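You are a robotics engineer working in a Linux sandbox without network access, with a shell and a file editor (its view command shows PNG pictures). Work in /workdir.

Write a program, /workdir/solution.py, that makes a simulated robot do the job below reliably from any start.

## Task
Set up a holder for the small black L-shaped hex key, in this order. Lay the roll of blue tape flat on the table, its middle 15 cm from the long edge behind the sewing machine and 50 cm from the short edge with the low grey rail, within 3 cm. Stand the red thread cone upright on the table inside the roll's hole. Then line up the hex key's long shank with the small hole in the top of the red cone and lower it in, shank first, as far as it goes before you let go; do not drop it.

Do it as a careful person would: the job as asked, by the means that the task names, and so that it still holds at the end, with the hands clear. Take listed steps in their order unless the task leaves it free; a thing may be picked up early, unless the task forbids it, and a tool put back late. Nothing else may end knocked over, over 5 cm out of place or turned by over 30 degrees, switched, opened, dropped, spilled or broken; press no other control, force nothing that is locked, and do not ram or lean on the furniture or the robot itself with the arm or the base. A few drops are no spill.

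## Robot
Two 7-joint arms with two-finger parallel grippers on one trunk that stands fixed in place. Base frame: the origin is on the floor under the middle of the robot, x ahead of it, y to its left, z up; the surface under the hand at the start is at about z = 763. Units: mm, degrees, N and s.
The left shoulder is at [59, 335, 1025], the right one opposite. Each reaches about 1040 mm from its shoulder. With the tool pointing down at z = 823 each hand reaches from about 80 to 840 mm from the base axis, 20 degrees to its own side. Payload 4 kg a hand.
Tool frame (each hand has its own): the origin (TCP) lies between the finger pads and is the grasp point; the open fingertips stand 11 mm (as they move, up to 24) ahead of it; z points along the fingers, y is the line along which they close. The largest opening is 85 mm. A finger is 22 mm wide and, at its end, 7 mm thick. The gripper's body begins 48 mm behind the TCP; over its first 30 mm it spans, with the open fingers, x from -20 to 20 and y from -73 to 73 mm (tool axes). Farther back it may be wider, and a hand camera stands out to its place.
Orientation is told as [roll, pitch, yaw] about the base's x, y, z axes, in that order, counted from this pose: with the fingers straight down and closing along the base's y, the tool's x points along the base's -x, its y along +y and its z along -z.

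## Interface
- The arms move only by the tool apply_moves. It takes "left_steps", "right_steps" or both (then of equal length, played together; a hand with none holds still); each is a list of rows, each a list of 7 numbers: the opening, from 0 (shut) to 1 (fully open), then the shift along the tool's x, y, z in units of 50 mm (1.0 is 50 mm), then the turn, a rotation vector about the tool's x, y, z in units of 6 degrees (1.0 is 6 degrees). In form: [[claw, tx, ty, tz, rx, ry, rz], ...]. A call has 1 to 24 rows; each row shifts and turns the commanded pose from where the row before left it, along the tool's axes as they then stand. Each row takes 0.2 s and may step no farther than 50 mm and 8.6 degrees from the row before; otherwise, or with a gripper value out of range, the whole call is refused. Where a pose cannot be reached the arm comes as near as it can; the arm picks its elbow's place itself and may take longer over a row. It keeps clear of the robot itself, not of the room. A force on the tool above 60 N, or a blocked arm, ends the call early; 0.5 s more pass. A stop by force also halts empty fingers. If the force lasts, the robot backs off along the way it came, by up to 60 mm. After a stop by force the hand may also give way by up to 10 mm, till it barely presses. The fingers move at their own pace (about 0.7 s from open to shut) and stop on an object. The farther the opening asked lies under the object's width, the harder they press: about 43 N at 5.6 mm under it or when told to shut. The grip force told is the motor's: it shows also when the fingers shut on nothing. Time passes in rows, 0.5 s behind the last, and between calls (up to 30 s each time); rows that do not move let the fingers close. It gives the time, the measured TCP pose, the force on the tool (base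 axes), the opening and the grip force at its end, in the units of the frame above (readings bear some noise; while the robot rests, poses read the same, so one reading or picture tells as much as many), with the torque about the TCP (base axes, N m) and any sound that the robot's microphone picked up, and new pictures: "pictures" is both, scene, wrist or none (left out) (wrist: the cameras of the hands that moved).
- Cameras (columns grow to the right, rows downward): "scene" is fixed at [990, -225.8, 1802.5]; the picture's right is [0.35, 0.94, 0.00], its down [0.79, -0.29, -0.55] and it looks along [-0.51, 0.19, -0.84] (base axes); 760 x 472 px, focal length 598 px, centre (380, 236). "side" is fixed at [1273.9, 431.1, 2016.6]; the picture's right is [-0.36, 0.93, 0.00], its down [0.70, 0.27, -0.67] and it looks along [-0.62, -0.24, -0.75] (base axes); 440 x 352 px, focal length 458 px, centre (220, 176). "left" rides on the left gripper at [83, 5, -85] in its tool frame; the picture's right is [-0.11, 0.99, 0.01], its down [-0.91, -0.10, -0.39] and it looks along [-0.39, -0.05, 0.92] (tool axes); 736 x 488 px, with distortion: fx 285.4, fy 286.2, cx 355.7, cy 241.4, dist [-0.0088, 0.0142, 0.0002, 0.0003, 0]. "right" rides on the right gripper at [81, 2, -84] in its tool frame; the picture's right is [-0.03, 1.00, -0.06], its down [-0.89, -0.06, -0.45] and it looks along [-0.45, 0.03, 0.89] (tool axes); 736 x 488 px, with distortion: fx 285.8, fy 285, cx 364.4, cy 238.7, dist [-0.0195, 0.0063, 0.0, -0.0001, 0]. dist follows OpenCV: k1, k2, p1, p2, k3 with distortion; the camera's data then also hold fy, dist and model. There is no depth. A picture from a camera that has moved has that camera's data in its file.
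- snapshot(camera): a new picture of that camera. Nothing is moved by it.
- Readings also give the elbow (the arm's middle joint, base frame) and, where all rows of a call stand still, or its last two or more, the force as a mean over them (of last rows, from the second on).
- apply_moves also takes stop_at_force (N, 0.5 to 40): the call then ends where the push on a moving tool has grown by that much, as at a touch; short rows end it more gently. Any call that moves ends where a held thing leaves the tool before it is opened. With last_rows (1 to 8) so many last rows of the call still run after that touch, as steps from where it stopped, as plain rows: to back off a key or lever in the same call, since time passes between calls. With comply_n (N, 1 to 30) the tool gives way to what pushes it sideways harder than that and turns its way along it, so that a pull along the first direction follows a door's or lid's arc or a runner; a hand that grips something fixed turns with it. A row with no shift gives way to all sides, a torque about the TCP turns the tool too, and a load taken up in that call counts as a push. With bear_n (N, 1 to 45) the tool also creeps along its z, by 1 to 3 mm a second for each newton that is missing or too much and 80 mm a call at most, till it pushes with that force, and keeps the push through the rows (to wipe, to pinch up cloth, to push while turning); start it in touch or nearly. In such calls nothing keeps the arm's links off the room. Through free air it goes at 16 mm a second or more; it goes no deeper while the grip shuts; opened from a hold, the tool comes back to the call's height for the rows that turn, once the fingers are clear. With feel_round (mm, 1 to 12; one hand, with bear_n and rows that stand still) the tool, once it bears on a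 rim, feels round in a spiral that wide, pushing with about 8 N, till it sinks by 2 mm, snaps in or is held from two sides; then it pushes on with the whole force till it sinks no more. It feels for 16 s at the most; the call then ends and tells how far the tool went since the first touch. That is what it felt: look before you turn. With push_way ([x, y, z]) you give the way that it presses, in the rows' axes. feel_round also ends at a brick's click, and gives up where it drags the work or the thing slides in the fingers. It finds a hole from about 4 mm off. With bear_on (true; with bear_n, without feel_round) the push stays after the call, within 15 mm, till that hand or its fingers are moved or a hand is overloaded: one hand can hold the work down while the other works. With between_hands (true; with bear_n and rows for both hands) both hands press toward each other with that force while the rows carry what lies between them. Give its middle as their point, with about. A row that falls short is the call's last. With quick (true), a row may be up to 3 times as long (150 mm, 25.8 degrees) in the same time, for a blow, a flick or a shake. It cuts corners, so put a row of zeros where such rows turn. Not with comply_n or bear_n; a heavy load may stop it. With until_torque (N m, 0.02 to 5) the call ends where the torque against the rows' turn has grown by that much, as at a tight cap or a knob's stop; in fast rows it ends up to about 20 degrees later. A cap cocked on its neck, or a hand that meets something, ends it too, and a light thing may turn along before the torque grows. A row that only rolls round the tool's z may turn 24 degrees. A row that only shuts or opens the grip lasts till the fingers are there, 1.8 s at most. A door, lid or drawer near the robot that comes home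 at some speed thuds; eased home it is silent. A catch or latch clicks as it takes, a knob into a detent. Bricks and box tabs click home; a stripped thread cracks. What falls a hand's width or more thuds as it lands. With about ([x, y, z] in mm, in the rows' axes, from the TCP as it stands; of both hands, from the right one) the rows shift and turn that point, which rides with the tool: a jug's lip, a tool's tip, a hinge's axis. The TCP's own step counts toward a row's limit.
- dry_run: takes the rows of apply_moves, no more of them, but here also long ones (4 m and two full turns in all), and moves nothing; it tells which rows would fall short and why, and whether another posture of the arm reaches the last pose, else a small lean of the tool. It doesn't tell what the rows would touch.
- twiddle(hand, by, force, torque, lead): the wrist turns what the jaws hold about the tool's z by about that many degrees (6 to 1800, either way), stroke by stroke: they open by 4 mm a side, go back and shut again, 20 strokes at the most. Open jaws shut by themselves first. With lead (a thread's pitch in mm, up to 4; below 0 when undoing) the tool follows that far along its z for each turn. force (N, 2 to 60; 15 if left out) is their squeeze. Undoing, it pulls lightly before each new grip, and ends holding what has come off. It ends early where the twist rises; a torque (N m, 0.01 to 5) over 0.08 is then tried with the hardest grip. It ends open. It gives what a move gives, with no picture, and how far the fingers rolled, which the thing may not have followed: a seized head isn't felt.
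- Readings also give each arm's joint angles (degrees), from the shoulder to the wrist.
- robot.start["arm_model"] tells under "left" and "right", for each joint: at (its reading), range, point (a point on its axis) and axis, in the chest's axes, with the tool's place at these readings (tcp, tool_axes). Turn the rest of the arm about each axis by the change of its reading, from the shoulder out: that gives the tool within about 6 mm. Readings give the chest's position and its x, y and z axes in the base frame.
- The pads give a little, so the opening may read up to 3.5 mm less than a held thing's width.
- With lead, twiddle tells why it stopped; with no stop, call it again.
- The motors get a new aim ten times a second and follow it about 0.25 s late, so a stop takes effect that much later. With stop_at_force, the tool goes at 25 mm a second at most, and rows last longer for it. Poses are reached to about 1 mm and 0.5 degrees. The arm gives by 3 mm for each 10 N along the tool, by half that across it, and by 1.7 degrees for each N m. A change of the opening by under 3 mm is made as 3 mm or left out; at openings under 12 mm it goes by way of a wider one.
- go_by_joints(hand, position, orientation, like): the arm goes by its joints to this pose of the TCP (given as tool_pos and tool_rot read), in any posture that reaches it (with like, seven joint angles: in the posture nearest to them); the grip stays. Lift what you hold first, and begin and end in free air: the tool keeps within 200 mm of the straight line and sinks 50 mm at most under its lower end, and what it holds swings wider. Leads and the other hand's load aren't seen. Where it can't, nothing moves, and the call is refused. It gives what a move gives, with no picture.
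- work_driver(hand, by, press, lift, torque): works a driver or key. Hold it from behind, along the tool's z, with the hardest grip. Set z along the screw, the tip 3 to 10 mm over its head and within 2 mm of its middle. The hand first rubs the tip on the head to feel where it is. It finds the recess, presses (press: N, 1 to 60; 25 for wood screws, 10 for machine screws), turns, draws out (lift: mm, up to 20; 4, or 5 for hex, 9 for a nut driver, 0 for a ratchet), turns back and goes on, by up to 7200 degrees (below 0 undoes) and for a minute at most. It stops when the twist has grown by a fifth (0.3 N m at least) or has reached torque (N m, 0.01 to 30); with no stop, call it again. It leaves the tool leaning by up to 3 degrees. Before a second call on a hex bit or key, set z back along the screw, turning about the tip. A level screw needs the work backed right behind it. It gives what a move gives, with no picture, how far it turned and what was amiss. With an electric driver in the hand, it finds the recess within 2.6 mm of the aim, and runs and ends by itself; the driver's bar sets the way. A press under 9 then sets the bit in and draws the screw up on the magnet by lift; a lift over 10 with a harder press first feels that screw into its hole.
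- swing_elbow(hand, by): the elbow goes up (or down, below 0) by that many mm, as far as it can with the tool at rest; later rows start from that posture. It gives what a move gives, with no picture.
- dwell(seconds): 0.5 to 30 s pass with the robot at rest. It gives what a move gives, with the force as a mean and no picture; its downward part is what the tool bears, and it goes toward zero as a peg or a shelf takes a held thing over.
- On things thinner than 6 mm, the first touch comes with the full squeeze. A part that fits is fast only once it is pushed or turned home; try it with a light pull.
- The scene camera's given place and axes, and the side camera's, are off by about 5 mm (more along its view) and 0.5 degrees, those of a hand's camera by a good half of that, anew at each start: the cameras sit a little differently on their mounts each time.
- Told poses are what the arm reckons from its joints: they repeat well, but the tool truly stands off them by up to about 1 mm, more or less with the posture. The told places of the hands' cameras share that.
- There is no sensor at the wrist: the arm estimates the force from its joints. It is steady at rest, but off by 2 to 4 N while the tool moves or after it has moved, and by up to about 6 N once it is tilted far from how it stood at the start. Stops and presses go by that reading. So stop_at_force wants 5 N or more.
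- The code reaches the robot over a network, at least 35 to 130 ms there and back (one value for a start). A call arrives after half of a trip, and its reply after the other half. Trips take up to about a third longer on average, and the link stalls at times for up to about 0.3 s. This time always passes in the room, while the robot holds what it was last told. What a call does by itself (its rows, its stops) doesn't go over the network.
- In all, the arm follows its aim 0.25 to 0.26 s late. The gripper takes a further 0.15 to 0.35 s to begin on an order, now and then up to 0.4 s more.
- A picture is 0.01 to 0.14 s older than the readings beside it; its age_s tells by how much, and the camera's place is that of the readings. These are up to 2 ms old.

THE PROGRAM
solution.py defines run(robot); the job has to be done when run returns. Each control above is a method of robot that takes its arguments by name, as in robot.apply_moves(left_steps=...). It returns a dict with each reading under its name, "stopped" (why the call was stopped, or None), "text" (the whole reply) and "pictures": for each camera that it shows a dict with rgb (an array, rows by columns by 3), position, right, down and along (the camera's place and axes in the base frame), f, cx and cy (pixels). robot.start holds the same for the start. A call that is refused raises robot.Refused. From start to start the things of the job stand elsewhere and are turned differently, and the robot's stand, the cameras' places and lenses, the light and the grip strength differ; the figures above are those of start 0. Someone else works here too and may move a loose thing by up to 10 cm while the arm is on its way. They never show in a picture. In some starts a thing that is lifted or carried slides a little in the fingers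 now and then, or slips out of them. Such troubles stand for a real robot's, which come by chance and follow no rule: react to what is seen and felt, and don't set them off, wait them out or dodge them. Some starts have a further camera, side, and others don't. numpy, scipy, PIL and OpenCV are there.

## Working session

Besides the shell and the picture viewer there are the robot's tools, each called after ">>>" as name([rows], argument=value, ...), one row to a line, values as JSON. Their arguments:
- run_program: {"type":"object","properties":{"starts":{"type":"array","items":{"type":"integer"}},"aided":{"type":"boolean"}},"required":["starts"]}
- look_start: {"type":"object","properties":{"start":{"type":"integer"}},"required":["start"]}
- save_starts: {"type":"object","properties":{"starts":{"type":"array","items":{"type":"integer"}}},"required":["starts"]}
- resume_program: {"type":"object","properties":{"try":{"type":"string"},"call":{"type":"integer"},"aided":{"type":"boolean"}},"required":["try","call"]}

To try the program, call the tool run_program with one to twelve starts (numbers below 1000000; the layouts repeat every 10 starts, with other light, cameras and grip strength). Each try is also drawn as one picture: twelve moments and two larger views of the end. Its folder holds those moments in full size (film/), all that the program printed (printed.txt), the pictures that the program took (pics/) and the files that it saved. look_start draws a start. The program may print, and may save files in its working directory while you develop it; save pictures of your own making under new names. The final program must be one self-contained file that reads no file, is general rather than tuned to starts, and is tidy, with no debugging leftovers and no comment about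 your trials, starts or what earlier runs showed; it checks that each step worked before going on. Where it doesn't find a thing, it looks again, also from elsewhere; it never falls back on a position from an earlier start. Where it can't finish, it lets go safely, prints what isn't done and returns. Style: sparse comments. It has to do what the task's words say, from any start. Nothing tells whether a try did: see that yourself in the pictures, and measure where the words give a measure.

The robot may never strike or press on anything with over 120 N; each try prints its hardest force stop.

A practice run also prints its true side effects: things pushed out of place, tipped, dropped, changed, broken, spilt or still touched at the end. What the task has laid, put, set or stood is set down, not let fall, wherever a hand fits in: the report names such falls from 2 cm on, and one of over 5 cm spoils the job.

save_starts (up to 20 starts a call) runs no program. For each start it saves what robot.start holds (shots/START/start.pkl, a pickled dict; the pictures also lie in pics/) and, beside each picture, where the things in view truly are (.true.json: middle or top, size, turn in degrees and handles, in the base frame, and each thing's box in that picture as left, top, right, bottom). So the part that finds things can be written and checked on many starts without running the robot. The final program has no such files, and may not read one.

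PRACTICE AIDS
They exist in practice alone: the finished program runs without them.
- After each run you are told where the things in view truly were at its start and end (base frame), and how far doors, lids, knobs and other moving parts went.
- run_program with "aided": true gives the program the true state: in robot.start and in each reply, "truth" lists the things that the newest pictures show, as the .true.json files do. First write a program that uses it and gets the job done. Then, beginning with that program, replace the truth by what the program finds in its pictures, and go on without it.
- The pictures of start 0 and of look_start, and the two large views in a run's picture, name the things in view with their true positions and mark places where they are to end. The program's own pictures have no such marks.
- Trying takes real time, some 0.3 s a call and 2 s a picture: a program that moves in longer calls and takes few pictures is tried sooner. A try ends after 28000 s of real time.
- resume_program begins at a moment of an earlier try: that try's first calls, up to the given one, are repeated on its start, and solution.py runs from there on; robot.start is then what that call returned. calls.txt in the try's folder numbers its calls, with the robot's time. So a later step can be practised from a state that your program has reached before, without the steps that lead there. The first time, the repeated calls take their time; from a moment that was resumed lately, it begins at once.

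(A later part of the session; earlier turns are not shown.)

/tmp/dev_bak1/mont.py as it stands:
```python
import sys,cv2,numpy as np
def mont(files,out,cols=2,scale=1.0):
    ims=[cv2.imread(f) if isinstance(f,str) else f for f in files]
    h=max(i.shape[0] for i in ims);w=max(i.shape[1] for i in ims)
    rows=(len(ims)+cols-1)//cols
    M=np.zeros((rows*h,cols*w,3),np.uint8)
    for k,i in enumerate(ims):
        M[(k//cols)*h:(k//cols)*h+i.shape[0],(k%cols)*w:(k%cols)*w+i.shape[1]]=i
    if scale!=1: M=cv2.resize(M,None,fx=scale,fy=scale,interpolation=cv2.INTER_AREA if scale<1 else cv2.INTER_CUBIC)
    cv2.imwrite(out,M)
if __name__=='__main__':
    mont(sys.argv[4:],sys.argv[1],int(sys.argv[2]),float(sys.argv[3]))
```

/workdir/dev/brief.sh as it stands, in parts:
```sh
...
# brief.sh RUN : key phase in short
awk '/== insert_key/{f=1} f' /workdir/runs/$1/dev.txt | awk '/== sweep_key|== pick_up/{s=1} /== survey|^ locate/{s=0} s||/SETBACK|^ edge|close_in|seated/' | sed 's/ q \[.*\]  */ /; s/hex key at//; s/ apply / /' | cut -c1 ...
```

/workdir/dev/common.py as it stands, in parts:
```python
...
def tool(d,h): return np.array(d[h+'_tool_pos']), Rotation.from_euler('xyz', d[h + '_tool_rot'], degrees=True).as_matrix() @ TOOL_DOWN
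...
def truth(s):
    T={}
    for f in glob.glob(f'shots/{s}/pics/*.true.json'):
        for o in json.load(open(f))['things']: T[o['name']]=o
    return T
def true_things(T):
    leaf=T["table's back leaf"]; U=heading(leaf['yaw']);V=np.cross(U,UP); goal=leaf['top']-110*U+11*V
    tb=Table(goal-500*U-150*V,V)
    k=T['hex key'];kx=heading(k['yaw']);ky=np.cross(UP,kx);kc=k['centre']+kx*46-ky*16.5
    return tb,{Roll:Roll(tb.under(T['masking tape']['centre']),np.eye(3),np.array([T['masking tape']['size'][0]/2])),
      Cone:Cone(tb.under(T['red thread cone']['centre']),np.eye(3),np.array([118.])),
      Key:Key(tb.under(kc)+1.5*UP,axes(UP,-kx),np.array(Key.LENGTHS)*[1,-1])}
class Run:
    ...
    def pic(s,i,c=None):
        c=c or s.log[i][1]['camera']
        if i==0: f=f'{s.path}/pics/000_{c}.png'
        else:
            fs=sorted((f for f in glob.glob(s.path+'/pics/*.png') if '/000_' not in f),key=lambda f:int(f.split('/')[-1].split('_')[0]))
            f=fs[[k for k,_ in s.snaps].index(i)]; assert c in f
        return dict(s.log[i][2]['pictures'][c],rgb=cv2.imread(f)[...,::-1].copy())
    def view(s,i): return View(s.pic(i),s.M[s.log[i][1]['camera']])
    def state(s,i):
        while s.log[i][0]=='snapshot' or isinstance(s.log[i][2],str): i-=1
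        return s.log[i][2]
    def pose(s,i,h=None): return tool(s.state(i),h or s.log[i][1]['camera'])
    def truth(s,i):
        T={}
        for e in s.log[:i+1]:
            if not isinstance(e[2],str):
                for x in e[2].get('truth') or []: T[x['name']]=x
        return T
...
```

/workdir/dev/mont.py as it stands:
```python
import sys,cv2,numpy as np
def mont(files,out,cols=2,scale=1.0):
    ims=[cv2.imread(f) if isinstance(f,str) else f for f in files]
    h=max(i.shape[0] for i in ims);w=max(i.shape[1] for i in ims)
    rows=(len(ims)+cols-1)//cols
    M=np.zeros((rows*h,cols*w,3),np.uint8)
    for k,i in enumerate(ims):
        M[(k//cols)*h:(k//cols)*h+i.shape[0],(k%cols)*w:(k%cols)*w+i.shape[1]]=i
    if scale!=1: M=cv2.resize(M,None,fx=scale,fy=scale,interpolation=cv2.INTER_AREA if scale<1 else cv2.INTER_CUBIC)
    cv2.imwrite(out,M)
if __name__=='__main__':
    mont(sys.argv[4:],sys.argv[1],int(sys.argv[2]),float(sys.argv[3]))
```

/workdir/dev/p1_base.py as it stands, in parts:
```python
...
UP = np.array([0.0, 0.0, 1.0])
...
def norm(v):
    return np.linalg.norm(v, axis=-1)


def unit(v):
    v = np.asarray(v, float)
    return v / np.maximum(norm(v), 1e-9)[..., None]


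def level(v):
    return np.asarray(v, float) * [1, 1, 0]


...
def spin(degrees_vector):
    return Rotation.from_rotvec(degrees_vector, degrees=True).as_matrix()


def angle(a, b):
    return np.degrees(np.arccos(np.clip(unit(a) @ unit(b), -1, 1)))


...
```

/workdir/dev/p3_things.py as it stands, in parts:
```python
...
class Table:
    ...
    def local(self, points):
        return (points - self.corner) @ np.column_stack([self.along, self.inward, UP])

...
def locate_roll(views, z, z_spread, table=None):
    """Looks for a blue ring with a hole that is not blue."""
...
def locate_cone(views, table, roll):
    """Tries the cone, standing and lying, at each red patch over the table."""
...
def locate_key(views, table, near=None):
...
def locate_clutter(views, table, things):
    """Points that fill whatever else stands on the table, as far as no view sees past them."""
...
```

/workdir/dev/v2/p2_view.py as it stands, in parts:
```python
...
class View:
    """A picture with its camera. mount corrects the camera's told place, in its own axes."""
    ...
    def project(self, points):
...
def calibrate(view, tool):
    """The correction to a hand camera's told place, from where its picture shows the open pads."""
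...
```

```bash
cd /workdir && awk '/== stand_cone/{f=1} /== insert_key/{f=0} f' runs/026_start28/dev.txt | grep -v "locate.*\(roll\|hex\)" | sed 's/ q \[.*\]  */ /; s/ apply / /; s/  */ /g; s/size \[[^]]*\]//; s/red cone at//' | cut -c1-165 | head -90
```

```text
== stand_cone
 #98 go_by left t 196.6 [390.2 89.2 982. ] F [-1.5, -1.9, -0.1] w 85.3 0.0 dq 1 
 #99 left t 197.9 [389.7 89.7 976.9] F [-0.6, -1.2, 0.6] w 72.4 0.1 
 locate 1  [390.5 88.7 810.6]  tilt 0.0 ERR [ 0.5 -0.3 -0.4] true tilt 0 size 68.0
 #101 left t 199.3 [390.9 89. 905.5] F [2.0, 1.0, 1.5] w 72.4 0.2 
 locate 1  [404.3 177.2 766.8]  tilt 110.9 ERR [ -7.7 17.2 -49.2] true tilt 15 size 68.0
 close_in False  [404.3 177.2 766.8]  tilt 110.9 ERR [ -7.7 17.2 -49.2] true tilt 15 size 68.0
!! SETBACK there is no way to take the red cone where it is
== recover
== survey
 #103 left t 201.8 [391.2 88.9 982.9] F [0.9, 0.2, -0.1] w 72.4 0.1 
 #104 go_by left t 204.9 [ 379.9 282.2 1092.1] F [-0.5, -0.6, 1.8] w 72.4 0.0 dq 2 
 #105 left t 206.6 [ 379.9 282.1 1092.1] F [-0.5, -0.5, 1.8] w 85.3 0.1 
 locate 2  [391.7 178.1 772.9]  tilt 97.5 ERR [ 0.7 -0.9 -4.1] true tilt 97 size 68.0
== stand_cone
 #108 go_by left t 218.0 [259.1 -3.9 981.8] F [-1.2, -0.2, 4.2] w 85.3 0.0 dq 2 
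 #109 left t 219.8 [329.5 92.9 862.3] F [-1.3, -0.6, 3.9] w 72.4 0.0 
 locate 1  [390.9 178.2 775. ]  tilt 100.7 ERR [-0.1 -0.8 -2. ] true tilt 97 size 68.0
 #111 left t 221.2 [357.8 132.7 813. ] F [-1.6, -0.3, 5.1] w 72.4 0.1 
 locate 1  [391.5 179. 774.8]  tilt 96.1 ERR [ 0.5 0. -2.2] true tilt 97 size 68.0
 #113 left t 222.3 [359.7 133.9 813.8] F [-1.2, -0.7, 4.4] w 72.4 0.0 
 #114 left t 224.9 [379.3 162.8 778.5] F [-0.5, 0.5, 4.3] w 72.4 0.1 
 feel short 0.0
 close_in True  [392.1 179.2 774.8]  tilt 96.1 ERR [ 1.1 0.2 -2.2] true tilt 97 size 68.0
== pick_up
 #116 left t 226.9 [379. 163.2 779.2] F [-0.3, 1.2, 4.9] w 49.7 77.2 
 #117 left t 228.5 [378.8 162.8 817.6] F [0.6, -0.2, 1.2] w 49.7 77.3 
 hold  [391.7 178.7 812.9]  tilt 100.3 ERR [ 0.7 -0.3 -2.1] true tilt 96 size 68.0 shares ['0.83'] moved [ 2.5 -1.5 -3.6] [ 0.4 4.5 -1.4]
== put_aside
 #119 left t 233.2 [382.1 182.6 867.9] F [0.8, -1.3, -3.6] w 49.7 77.2 
== set_down
 hold  [381.2 174.5 848.7]  tilt 1.0 ERR [-0.8 -2.5 -0.3] true tilt 4 size 68.0 shares ['0.68'] moved [ 0.3 -1.2 -0.6] [-0.1 0.6 -0.5]
 #121 left t 234.1 [382.3 182.6 867.3] F [0.3, -1.8, -2.3] w 49.7 77.4 
 #122 left t 234.9 [381.3 183.6 867.2] F [0.5, -1.7, -3.3] w 49.7 77.9 
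 #123 left t 237.2 [381.4 183.6 852.7] F [0.0, -3.9, -3.6] w 49.7 77.5 stopped in row 9 (left hand): the force on the tool changed by as much as was asked; the comma
 #124 left t 238.5 [382. 183.3 850. ] F [-1.2, -2.1, 1.7] w 49.7 77.6 stopped in row 3 (left hand): the force on the tool changed by as much as was asked; the comman
 #125 left t 239.8 [381.8 183.3 849.8] F [0.6, -2.5, 1.4] w 49.7 77.6 stopped in row 3 (left hand): the force on the tool changed by as much as was asked; the comman
 feel short 30.3
 #126 left t 240.8 [382.8 183.2 865.4] F [1.5, -1.0, -3.6] w 49.7 77.4 
 hold  [381.9 174.8 846.5]  tilt 1.3 ERR [-0.1 -2.2 -0.5] true tilt 6 size 68.0 shares ['0.67'] moved [ 0.2 0.2 -0.3] [-0.3 -0.1 0. ]
 #128 left t 241.7 [381.4 182. 867.8] F [0.0, -1.2, -2.9] w 49.7 77.1 
 #129 left t 242.5 [381.8 182.5 867.6] F [-0.4, -1.4, -2.8] w 49.7 77.0 
 #130 left t 245.2 [381.8 183.6 847.3] F [0.0, -0.5, -3.9] w 49.7 77.1 stopped in row 11 (left hand): the force on the tool changed by as much as was asked; the comm
 #131 left t 246.3 [381.8 183.1 847. ] F [-5.0, -1.2, 9.6] w 49.7 76.8 stopped in row 3 (left hand): the force on the tool changed by as much as was asked; the comma
 feel short 27.6
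 #132 left t 247.5 [381.9 182.5 867.8] F [0.5, -2.8, -1.7] w 49.7 77.2 
 hold  [381.8 174.1 848.6]  tilt 0.2 ERR [-0.2 -2.9 -0.4] true tilt 5 size 68.0 shares ['0.75'] moved [ 0.4 0.3 -0.1] [ 0.1 0.4 -0.3]
 #134 left t 248.5 [381.1 183. 867.4] F [0.2, -1.9, -2.4] w 49.7 77.4 
 #135 left t 249.2 [381.2 182.9 867.4] F [0.2, -1.9, -2.3] w 49.7 77.4 
 #136 left t 251.7 [381.1 182.4 851.8] F [-0.4, -2.9, -3.0] w 49.7 77.5 stopped in row 9 (left hand): the force on the tool changed by as much as was asked; the comm
 #137 left t 252.7 [380.8 182.4 852.9] F [1.7, -3.6, -0.8] w 49.7 77.2 stopped in row 2 (left hand): the force on the tool changed by as much as was asked; the comma
 feel short 33.3
 #138 left t 253.7 [381.1 183.5 867. ] F [-1.4, -1.8, -1.6] w 49.7 77.0 
 hold  [380.5 174.3 847.8]  tilt 0.5 ERR [-0.5 -2.7 -0.2] true tilt 5 size 68.0 shares ['0.73'] moved [-0.6 -0.1 0.8] [-0.3 -0.2 0.2]
 #140 left t 254.7 [381.9 182.7 867.4] F [-1.0, -2.4, -1.2] w 49.7 77.5 
 #141 left t 255.5 [382. 183.2 867.8] F [-0.3, -2.2, -2.3] w 49.7 76.9 
 #142 left t 258.0 [381.8 183.8 851.1] F [-0.6, -1.1, -2.4] w 49.7 77.4 stopped in row 10 (left hand): the force on the tool changed by as much as was asked; the com
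 #143 left t 259.1 [381.7 183.3 849.8] F [-0.2, -3.0, 0.9] w 49.7 77.1 stopped in row 3 (left hand): the force on the tool changed by as much as was asked; the comma
 feel short 30.2
 #144 left t 260.1 [382. 184. 867.8] F [1.1, -2.4, -2.9] w 49.7 77.3 
 hold  [380.9 175. 848.4]  tilt 1.0 ERR [-0.1 -3. -0.6] true tilt 5 size 68.0 shares ['0.73'] moved [ 0.4 -0.5 -0. ] [-0. -0. -0.3]
 #146 left t 261.1 [381.9 183.8 866.9] F [-0.1, -1.1, -3.4] w 49.7 77.0 
 #147 left t 261.9 [381.5 182.6 868.6] F [1.8, -1.0, -2.7] w 49.7 77.2 
 #148 left t 264.4 [382.4 183.1 850.6] F [-0.5, -2.8, -2.7] w 49.7 77.4 stopped in row 10 (left hand): the force on the tool changed by as much as was asked; the com
 #149 left t 265.3 [382.5 183. 850.5] F [0.4, -2.6, -3.3] w 49.7 77.8 stopped in row 1 (left hand): the force on the tool changed by as much as was asked; the comman
 feel short 30.6
 #150 left t 266.3 [381.5 183.4 868. ] F [1.1, -2.4, -3.5] w 49.7 78.0 
 hold  [380.7 174.5 848.5]  tilt 1.0 ERR [-0.3 -2.5 -0.5] true tilt 5 size 68.0 shares ['0.73'] moved [-0. 0.4 0.1] [-0.3 -0.2 0.3]
 #152 left t 267.2 [383. 183.5 867.7] F [0.3, -0.7, -3.4] w 49.7 76.7 
 #153 left t 268.0 [381.5 182.5 868.1] F [1.4, -0.9, -4.4] w 49.7 77.4 
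 #154 left t 270.5 [382.2 182.6 851.2] F [0.0, -3.0, -2.3] w 49.7 77.8 stopped in row 9 (left hand): the force on the tool changed by as much as was asked; the comma
 #155 left t 271.6 [382.1 182.2 851. ] F [2.3, -0.6, 0.5] w 49.7 76.7 stopped in row 3 (left hand): the force on the tool changed by as much as was asked; the comman
 feel short 31.0
 #156 left t 272.6 [382.2 183.9 867.7] F [0.1, -2.5, -3.7] w 49.7 77.2 
!! SETBACK the red cone does not come down on the table
== recover
 #159 left t 274.4 [382.2 183. 868. ] F [1.1, -1.7, -3.2] w 49.7 77.3 
 #160 left t 276.6 [381.5 182.7 850. ] F [-0.4, -2.4, -2.4] w 49.7 77.1 stopped in row 8 (left hand): the force on the tool changed by as much as was asked; the comm
 #161 left t 277.8 [381.7 183.4 848.9] F [-1.5, -2.9, 5.7] w 49.7 77.3 stopped in row 3 (left hand): the force on the tool changed by as much as was asked; the comma
 feel short 97.1
 #162 left t 280.0 [381.6 183.1 848.4] F [-0.3, -1.4, -1.5] w 72.4 0.0 
 #163 left t 281.4 [388.7 220. 873.9] F [0.5, -2.7, -1.2] w 72.4 0.0 
== survey
 #164 left t 283.6 [417.2 377.3 981.8] F [2.6, -2.6, -1.6] w 72.4 0.1 
 #165 go_by left t 289.7 [ 379.5 281.8 1092.3] F [-1.6, -0.3, 1.3] w 72.4 0.1 dq 1 
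 #166 left t 291.3 [ 379.5 281.8 1092.4] F [-1.5, -0.3, 1.3] w 85.3 0.1 
 locate 2  [381.3 172.6 810.8]  tilt 0.0 ERR [ 0.3 -0.4 -0.2] true tilt 0 size 68.0
== stand_cone
 #169 go_by left t 296.1 [381.5 172.4 981.9] F [-0.7, -1.1, 0.4] w 85.3 0.0 dq 1 
 #170 left t 297.3 [381.3 172.6 976.7] F [-1.0, -1.8, 0.9] w 72.4 0.0 
```

```bash
cd /workdir && for s in 20 26; do awk '/== sweep_key/{n++} /== survey/{if(n)exit} n>=2' runs/026_start$s/dev.txt | grep -v "feel short\|go_by" | sed 's/ q \[.*\]  */ /; s/ apply / /; s/  */ /g; s/size \[[^]]*\]//; s/hex key at//; s/true tilt.*//; s/tilt 90.0//' | cut -c1-120 | tail -$([ $s = 20 ] && echo 9 || echo 22); echo; done; grep -n -B1 "a*skew 179.8\|edge -9.3" runs/026_start21/dev.txt runs/026_start26/dev.txt | cut -c1-100 | head; grep -B2 "askew 179.8\|edge -9.3" runs/026_start21/dev.txt runs/026_start26/dev.txt | grep "#" | cut -c1-90
```

```text
 #51 right t 118.4 [565.4 -63.3 782.5] F [-1.6, -1.1, 0.9] w 55.2 0.0 stopped in row 14 (right hand): the force on the t
 close_in True  [525.2 -67.3 764.6]   ERR [-0.8 -1.3 0.6] 
== sweep_key
 #53 right t 124.0 [392.1 -76. 782.4] F [8.1, -0.1, 10.3] w 55.7 2.0 
 #54 right t 127.8 [289. -86. 782.4] F [4.3, -0.3, 6.6] w 55.7 1.4 
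 #55 right t 129.9 [288.7 -85.9 782.5] F [0.4, -1.2, -1.2] w 61.1 0.1 
 #56 right t 131.7 [286.7 -87.2 898.5] F [-0.8, 0.2, -0.9] w 61.1 0.0 
 locate 1  [257.1 -90.5 764.2]   ERR [-0.9 -0.5 0.2] 
 edge 0.0 ERR -3.8 key U 495 footing 11.2 askew -0.2

 #57 right t 129.6 [ 269.9 -188.6 774.3] F [-0.6, -1.0, -0.2] w 61.2 0.1 
 #58 right t 131.2 [ 267.4 -189.5 891.8] F [0.8, -1.3, -1.6] w 61.2 0.1 
 locate 1  [ 233.2 -189.7 756.3]   ERR [-6.8 2.3 0.3] 
 edge -9.3 ERR -12.7 key U 403 footing 52.0 askew 2.0
 #60 right t 133.7 [ 268. -189.8 983.8] F [-0.3, -1.4, -0.2] w 61.2 0.1 
 #62 right t 140.4 [ 318.4 -397. 1089.3] F [-0.8, -0.4, -1.2] w 85.3 0.0 
 #64 left t 148.6 [ 272.6 -191.9 894.1] F [-0.1, 0.0, -0.1] w 55.2 0.1 
 locate 1  [ 239.6 -192.5 756.3]   ERR [-0.4 -0.5 0.3] 
 edge -3.4 ERR -6.8 key U 400 footing 52.4 askew 1.9
 #66 left t 150.1 [ 278.2 -194. 823.8] F [-1.1, 0.1, 0.6] w 55.2 0.1 
 locate 1  [ 240.3 -191.1 756.3]   ERR [0.3 0.9 0.3] 
 edge 1.6 ERR -1.8 key U 402 footing 48.1 askew 1.8
 #68 left t 151.2 [ 279.1 -192.8 823.3] F [-1.0, 0.3, 0.4] w 55.2 0.1 
 #69 left t 152.3 [ 279.2 -192.5 788.9] F [-0.1, -0.4, 0.3] w 55.2 0.1 
 #70 left t 155.9 [ 279.2 -193. 774.4] F [0.3, 0.3, -0.2] w 55.2 0.0 stopped in row 15 (left hand): the force on the too
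 close_in True  [ 241.3 -195.1 756.4]   ERR [ 1.3 -3.1 0.4] 
== sweep_key
 #72 left t 159.1 [ 233.3 -190.9 774.2] F [3.0, -1.4, 7.1] w 55.6 2.0 
 #73 left t 161.3 [ 233. -191.2 774.1] F [-0.6, 0.7, -1.0] w 61.2 0.0 
 #74 left t 163.0 [ 229.8 -188.5 888.1] F [0.8, -0.2, -0.3] w 61.2 0.1 
 locate 1  [ 203.5 -191.8 756.3]   ERR [ 0.5 -2.8 0.3] 
 edge 1.6 ERR -1.8 key U 401 footing 9.1 askew -0.9

runs/026_start21/dev.txt-47- locate 1 hex key at [ 363.1 -156.4  754.2] size [93.3 34.5] tilt 90.0  
runs/026_start21/dev.txt:48: edge -0.1 ERR -2.4 key U 250 footing -4.2 askew 179.8
--
runs/026_start21/dev.txt-62- locate 1 hex key at [ 364.7 -154.6  754.2] size [90.2 29.5] tilt 90.0  
runs/026_start21/dev.txt:63: edge -1.0 ERR -3.3 key U 252 footing -3.5 askew 179.8
--
runs/026_start21/dev.txt-116- locate 1 hex key at [ 361.9 -157.5  754.2] size [93.5 34.5] tilt 90.0 
runs/026_start21/dev.txt:117: edge -1.1 ERR -3.4 key U 248 footing -3.4 askew 179.8
--
runs/026_start26/dev.txt-53- locate 1 hex key at [ 448.4 -219.1  756.3] size [ 99.4 -36.7] tilt 90.0
runs/026_start21/dev.txt-   #31 apply right t 65.7 [ 432.6 -108.8  821.6] F [0.3, 0.6, 0.9
runs/026_start21/dev.txt-   #41 apply right t 90.0 [ 432.2 -108.8  822.1] F [-0.6, 1.0, 1.
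runs/026_start21/dev.txt-   #75 apply right t 168.0 [ 433.3 -108.1  822.3] F [-0.6, 1.1, -
runs/026_start26/dev.txt-   #35 apply right t 78.7 [ 454.1 -205.2  823.4] F [0.0, -0.3, -1
runs/026_start26/dev.txt-   #43 apply right t 92.7 [ 453.  -201.7  889.4] F [-0.3, 0.1, -0
runs/026_start26/dev.txt-   #47 apply right t 112.7 [ 473.3 -200.5  893.8] F [-1.0, 0.5, -
runs/026_start26/dev.txt-   #49 apply right t 114.3 [ 470.9 -196.7  824.3] F [-0.8, 0.5, 0
runs/026_start26/dev.txt-   #58 apply right t 131.2 [ 267.4 -189.5  891.8] F [0.8, -1.3, -
```

```bash
cd /workdir && cat > /tmp/t.py <<'EOF'
exec(open('dev/common.py').read())
a=Run('026_start21'); b=Run('026_start26')
print(a.M,b.M); 
mont([a.pic(32)['rgb'][...,::-1],a.pic(a.snaps[4][0])['rgb'][...,::-1]]+[b.pic(i)['rgb'][...,::-1] for i in (36,59,67,71)],'/tmp/m.png',2,1)
print(a.snaps[4])
EOF
python /tmp/t.py; grep "goal ERR" runs/026*/dev.txt | sed 's/np.float64//g; s/array//g' | cut -c1-200
```

```text
{'left': array([-0.39,  1.34, -0.43]), 'right': array([1.61, 1.41, 1.18])} {'left': array([-1.22, -0.15, -4.53]), 'right': array([  0.79,  -5.21, -14.56])}
(16, 'right')
runs/026_start20/dev.txt:goal ERR [-3.9  1.2 -0.3] [(([-1.5,  0.1, -2.9]), (0.8846153846153846)), (([ 0.1, -0. , -6.7]), (0.8076923076923077))]
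runs/026_start21/dev.txt:goal ERR [1.  4.  0.7] [(([1.6, 1.4, 1.2]), (0.8974358974358975)), (([-0.6,  1.4, -0.5]), (0.7692307692307693))]
runs/026_start22/dev.txt:goal ERR [-2.3 -0.1 -1.3] [(([-1.3, -0.2,  5.5]), (1.0)), (([-4.7, -0.1, -1.6]), (0.9102564102564102))]
runs/026_start24/dev.txt:goal ERR [-0.9  0.1 -0. ] [(([-2. , -5.6,  1.2]), (0.9487179487179487)), (([-1.2,  1.1,  9.7]), (0.8076923076923077))]
runs/026_start26/dev.txt:goal ERR [-3.6 -6.4 -0.2] [(([  0.8,  -5.2, -14.6]), (0.6410256410256411)), (([-1.2, -0.2, -4.5]), (0.9487179487179487))]
runs/026_start28/dev.txt:goal ERR [-2.7  0.  -0.2] [(([-1.5, -3.9,  4.1]), (0.9871794871794872)), (([-1.2, -0.8, -4.6]), (0.8717948717948718))]
```

View /tmp/m.png

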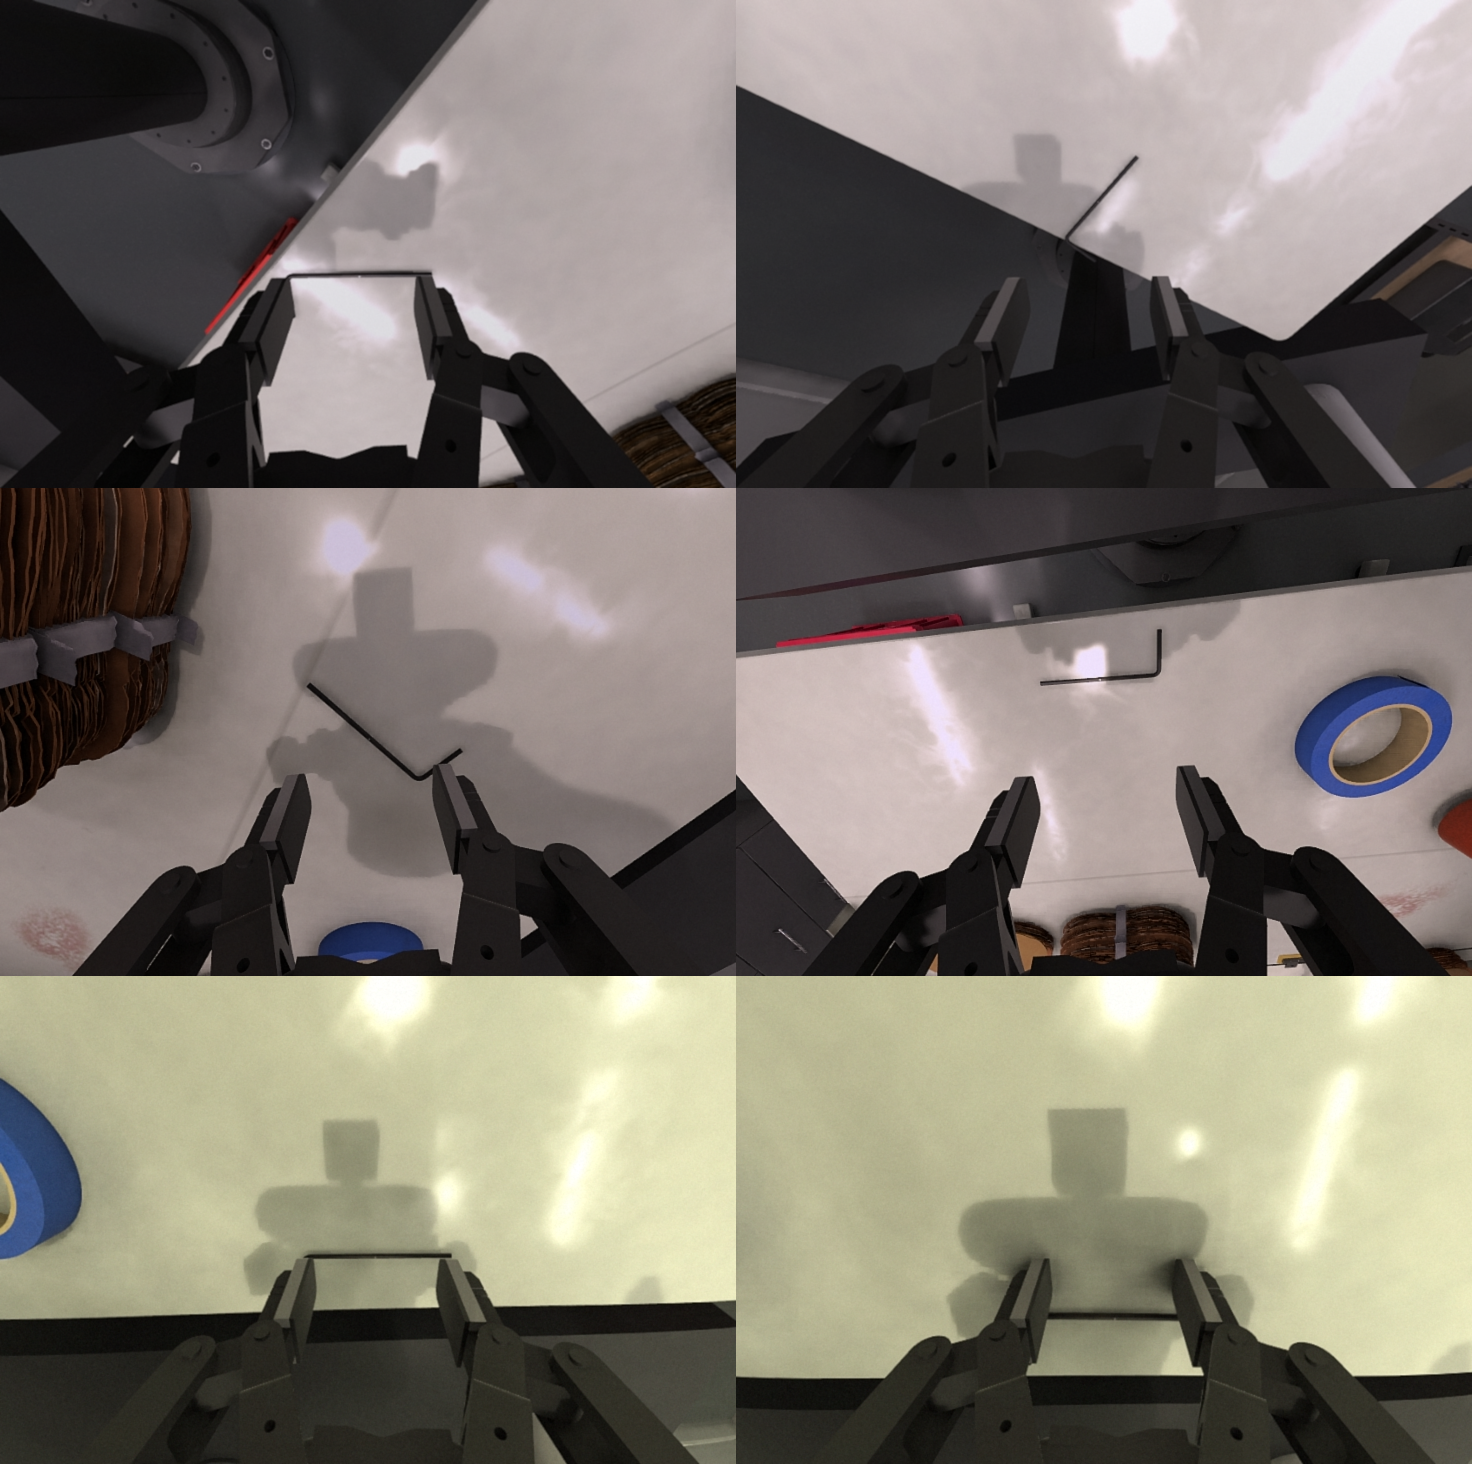

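```bash
cd /workdir && cat > dev/t_strokes.py <<'EOF'
exec(open('dev/common.py').read())
def cmd(p,rows):
    for r in rows: p=(p[0]+p[1]@np.array(r[1:4])*50,p[1]@spin(np.array(r[4:])*6))
    return p
for name in sys.argv[1:]:
  for path in sorted(glob.glob('runs/'+name)):
    log=pickle.load(open(path+'/log.pkl','rb')); st=log[0][2]
    for i,(n,kw,o) in enumerate(log):
        if isinstance(o,str) or n=='snapshot': continue
        if 'bear_n' in kw:
            h='left' if 'left_steps' in kw else 'right'; a=tool(st,h); b=tool(o,h); c=cmd(a,kw[h+'_steps']); d=c[0]-a[0]
            tw=Rotation.from_matrix(c[1]@a[1].T).as_rotvec(degrees=True)[2]
            print(path[-7:],i,h[0],'len %.0f tw %.0f rows %d'%(norm(level(d)),tw,len(kw[h+'_steps'])),'over %.1f side %.1f z %.1f'%((b[0]-c[0])@unit(level(d)),(b[0]-c[0])@np.cross(UP,unit(level(d))),(b[0]-c[0])[2]),'rot',Rotation.from_matrix(b[1]@c[1].T).as_rotvec(degrees=True).round(1),'tilt %.1f>%.1f'%(angle(a[1][:,2],-UP),angle(b[1][:,2],-UP)),o[h+'_ft_force'],(o['stopped'] or '')[20:70])
        st=o
EOF
python dev/t_strokes.py '026*'; python - <<'EOF'
import pickle
l=pickle.load(open('/workdir/runs/026_start26/log.pkl','rb')); print(l[72][2]['text'][:500]); print([round(r[1]*50,1) for r in l[72][1]['left_steps']])
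EOF
```

```text
start20 23 l len 1 tw -101 rows 21 over -0.6 side -2.2 z -0.1 rot [-0.2 -0.1  0.3] tilt 0.0>0.2 [-1.2, -2.4, 7.8] 
start20 39 r len 1 tw -102 rows 21 over 2.4 side -2.4 z -0.4 rot [-0.2 -0.5  0.5] tilt 0.2>0.5 [1.3, -1.2, 9.1] 
start20 53 r len 179 tw 1 rows 24 over -5.0 side -1.5 z -0.1 rot [ 0.  -0.6 -0.5] tilt 0.3>0.6 [8.1, -0.1, 10.3] 
start20 54 r len 101 tw 1 rows 16 over 3.0 side 0.4 z -0.1 rot [0.1 0.1 0.4] tilt 0.6>0.1 [4.3, -0.3, 6.6] 
start21 23 r len 1 tw 75 rows 17 over -0.6 side -1.6 z -0.2 rot [ 0.3 -0.2  0.2] tilt 0.2>0.4 [0.9, 2.6, 6.7] 
start21 91 r len 52 tw 3 rows 12 over -4.9 side 2.1 z -0.0 rot [ 0.5 -0.   0.4] tilt 0.1>0.5 [0.5, 8.5, 7.8] 
start21 105 r len 1 tw -92 rows 20 over 1.8 side 1.7 z -0.1 rot [-0.  -0.5  0.2] tilt 0.2>0.5 [1.4, 1.8, 11.1] 
start21 119 r len 0 tw -92 rows 20 over -2.0 side -1.9 z -0.2 rot [-0.1 -0.4  0.3] tilt 0.2>0.4 [2.1, -0.7, 10.7] 
start21 133 r len 70 tw -1 rows 14 over -2.9 side -2.8 z -0.0 rot [ 0.2 -0.2 -0.1] tilt 0.3>0.3 [4.5, -3.2, 7.9] 
start22 37 r len 2 tw -107 rows 22 over 1.5 side -0.5 z -0.3 rot [-0.  -0.   0.2] tilt 0.0>0.0 [0.0, -0.4, 5.6] 
start22 51 r len 1 tw -107 rows 22 over -0.7 side 2.0 z -0.2 rot [ 0.1 -0.2  0.8] tilt 0.2>0.2 [-0.5, 0.4, 9.5] 
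start22 65 r len 157 tw -1 rows 24 over -1.5 side -1.6 z -0.2 rot [-0.  -0.2  0.2] tilt 0.2>0.2 [6.5, -0.8, 8.1] 
start22 66 r len 9 tw -0 rows 3 over 0.3 side 0.4 z -0.3 rot [ 0.   0.  -0.2] tilt 0.2>0.0 [5.4, 0.0, 8.1] 
start26 27 r len 2 tw -98 rows 21 over 2.6 side 1.2 z -0.1 rot [ 0.3 -0.4  0.5] tilt 0.2>0.5 [0.3, 0.8, 8.5] 
start26 41 r len 1 tw -98 rows 21 over -0.3 side -2.3 z 0.0 rot [-0.2 -0.4  0.5] tilt 0.0>0.4 [0.1, -1.9, 9.8] 
start26 55 r len 171 tw -1 rows 24 over -4.4 side -0.2 z -0.1 rot [-0.  -0.5  0.3] tilt 0.2>0.5 [6.1, -0.4, 10.6] 
start26 56 r len 35 tw -0 rows 8 over 1.1 side -0.2 z -0.1 rot [ 0.1 -0.2 -0.3] tilt 0.5>0.2 [6.0, -1.3, 9.2] 
start26 72 l len 50 tw 2 rows 12 over -4.1 side 1.5 z -0.2 rot [-0.5 -0.4  0.3] tilt 0.0>0.6 [3.0, -1.4, 7.1] 
start28 23 r len 1 tw 101 rows 21 over 1.8 side 0.9 z -0.6 rot [ 0.1 -0.1 -0.1] tilt 0.1>0.1 [0.3, 1.1, 7.1] 
start28 37 r len 52 tw 5 rows 12 over -1.6 side -0.6 z -0.1 rot [-0.1 -0.1 -0.2] tilt 0.0>0.1 [3.0, -6.3, 9.4] 
start28 51 r len 1 tw 92 rows 20 over -0.4 side -1.8 z -0.3 rot [ 0.2 -0.2 -0.2] tilt 0.2>0.3 [-0.6, 0.1, 10.1] 
start28 65 r len 87 tw -0 rows 17 over -2.9 side -0.8 z -0.1 rot [ 0.1 -0.5  0.2] tilt 0.1>0.5 [4.8, 0.1, 9.7] 
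time: 159.1
left_tool_pos: [233.3, -190.9, 774.2]
left_tool_rot: [0.5, 0.4, 178.8]
left_ft_force: [3.0, -1.4, 7.1]
left_torque: [0.1, -0.07, -0.23]
left_grip_width: 55.6
left_grasp_force: 2.0
left_joint angles: [72.7, 49.1, 2.0, 84.5, -1.8, 45.9, -69.0]
left_elbow: [160.0, 28.0, 1299.8]
right_tool_pos: [318.4, -397.0, 1089.3]
right_tool_rot: [-18.4, 25.5, 179.0]
right_ft_force: [-1.3, -0.6, -0.8]
right_torque: [0.09, -0.23, -0.07]
right_grip_width: 85.3
right_grasp_force: 0.1
right_joint angles:
[0.0, -4.3, -4.3, -6.9, -6.9, -6.9, -6.9, -2.7, -2.7, -2.7, -2.7, -2.7]
```

```bash
cd /workdir && cat > dev/t_cal.py <<'EOF'
exec(open('dev/common.py').read())
def pads(tool):
    E=[((9.7,44.0,10.8),(9.7,49.0,10.8),10),((6.5,41.9,10.8),(-6.0,41.9,10.8),10),((-11.1,42.6,5.0),(-11.1,42.6,-20.0),14),((9.7,50.0,9.5),(9.7,50.0,3.0),5)]
    p=np.concatenate([np.linspace(a,b,n) for a,b,n in E]); return [tool[0]+q@tool[1].T for q in (p,p*[1,-1,1])]
def show(pic,tool,mounts):
    out=[]
    for P in pads(tool)[::-1]:
        c=View(pic).project(P).mean(0).astype(int); lo=c-[45,55]; im=cv2.resize(np.ascontiguousarray(pic['rgb'][lo[1]:lo[1]+110,lo[0]:lo[0]+90,::-1]),None,fx=4,fy=4,interpolation=cv2.INTER_CUBIC)
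        for m,col in zip(mounts,[(0,255,0),(0,0,255),(255,255,0)]):
            for q in View(pic,m).project(P): cv2.circle(im,tuple(np.int32((q-lo+0.5)*4)),1,col,-1)
        out.append(im)
    return out
if __name__=='__main__':
  r=Run('026_start26'); ims=[]
  for i,c in r.snaps:
    if c=='right' and r.state(i)['right_grip_width']>84:
        m,s=calibrate(View(r.pic(i)),r.pose(i)); print(i,m,s)
        if len(ims)<2: ims+=show(r.pic(i),r.pose(i),[m,np.zeros(3)])
  ims+=show(r.pic(0,'right'),tool(r.log[0][2],'right'),[r.M['right'],np.zeros(3)])
  mont(ims,'/tmp/m.png',4,1)
EOF
python dev/t_cal.py
```

```text
3 [ -3.97  -4.   -14.76] 0.4230769230769231
12 [-0.36 -2.21 -4.35] 0.6025641025641025
79 [ -3.74  -3.9  -14.66] 0.4358974358974359
102 [ -3.73  -3.89 -14.61] 0.4230769230769231
128 [ -3.73  -3.91 -14.68] 0.4230769230769231
153 [ -3.72  -3.88 -14.6 ] 0.4358974358974359
169 [ 1.65 -1.4   2.36] 0.7692307692307693
172 [ 1.96 -0.95  2.32] 0.7564102564102564
175 [ 1.91 -0.8   2.2 ] 0.7564102564102564
178 [ 1.9  -0.95  2.24] 0.7564102564102564
181 [ 1.88 -0.95  2.21] 0.7564102564102564
190 [-0.16 -2.24 -4.13] 0.6025641025641025
```

View /tmp/m.png

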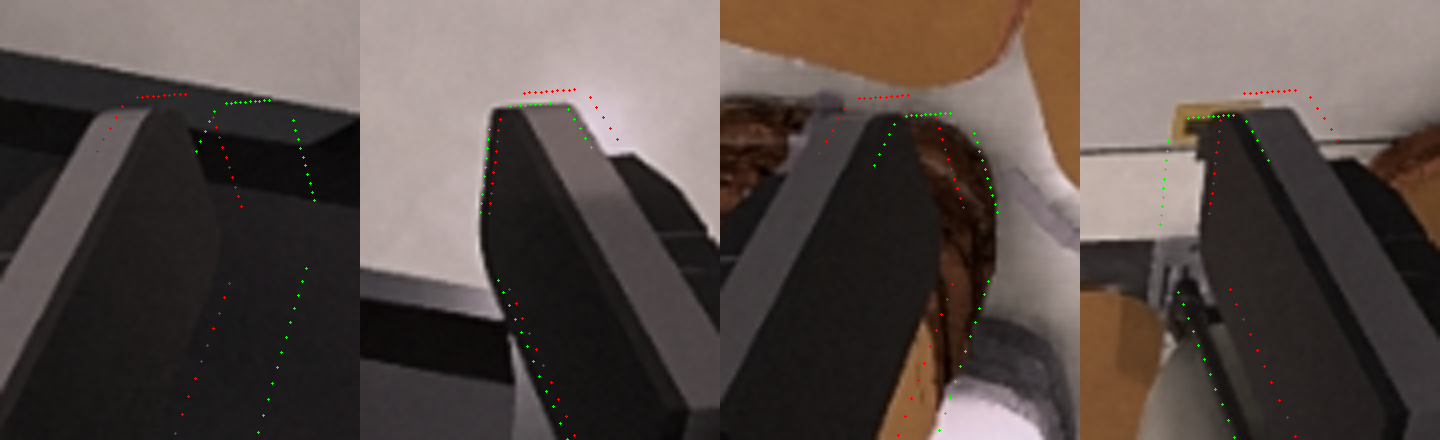

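```bash
cd /workdir && cat > dev/t_clut.py <<'EOF'
exec(open('dev/common.py').read())
ims=[]
for name,k in (('026_start24',12),('026_start28',106),('026_start20',12)):
    r=Run(name); s=int(name[9:]); i=[i for i,_ in r.snaps if i>=k][:2]; V=[r.view(j) for j in i]
    tb,_=true_things(truth(s)); roll=locate_roll(V,tb.z,0.5,tb); th=[roll,locate_cone(V,tb,roll),locate_key(V,tb)]
    c=tb.local(locate_clutter(V,tb,[t for t in th if t]))
    im=np.zeros((480,1220,3),np.uint8)
    for p in c[np.argsort(c[:,2])]: cv2.rectangle(im,(int(p[0])-2,int(p[1])-2),(int(p[0])+2,int(p[1])+2),(int(min(60+p[2]*1.5,255)),)*3,-1)
    T=r.truth(len(r.log)-1); b=tb.local(np.array(truth(s).get('blue thread cone',T['blue thread cone'])['centre'])); cv2.circle(im,(int(b[0]),int(b[1])),33,(255,0,0),1); cv2.circle(im,(int(b[0]),int(b[1])),20,(255,0,0),1)
    for t in th:
        if t:
            for p in tb.local(t.points): cv2.circle(im,(int(p[0]),int(p[1])),1,(0,255,0),-1)
    ims.append(im)
    if s==28: P=[r.pic(j)['rgb'][...,::-1] for j in i]
ims.append(cv2.resize(np.hstack(P),(1220,404)))
mont(ims,'/tmp/m.png',2,0.7)
EOF
python dev/t_clut.py
```

```text
(no output)
```

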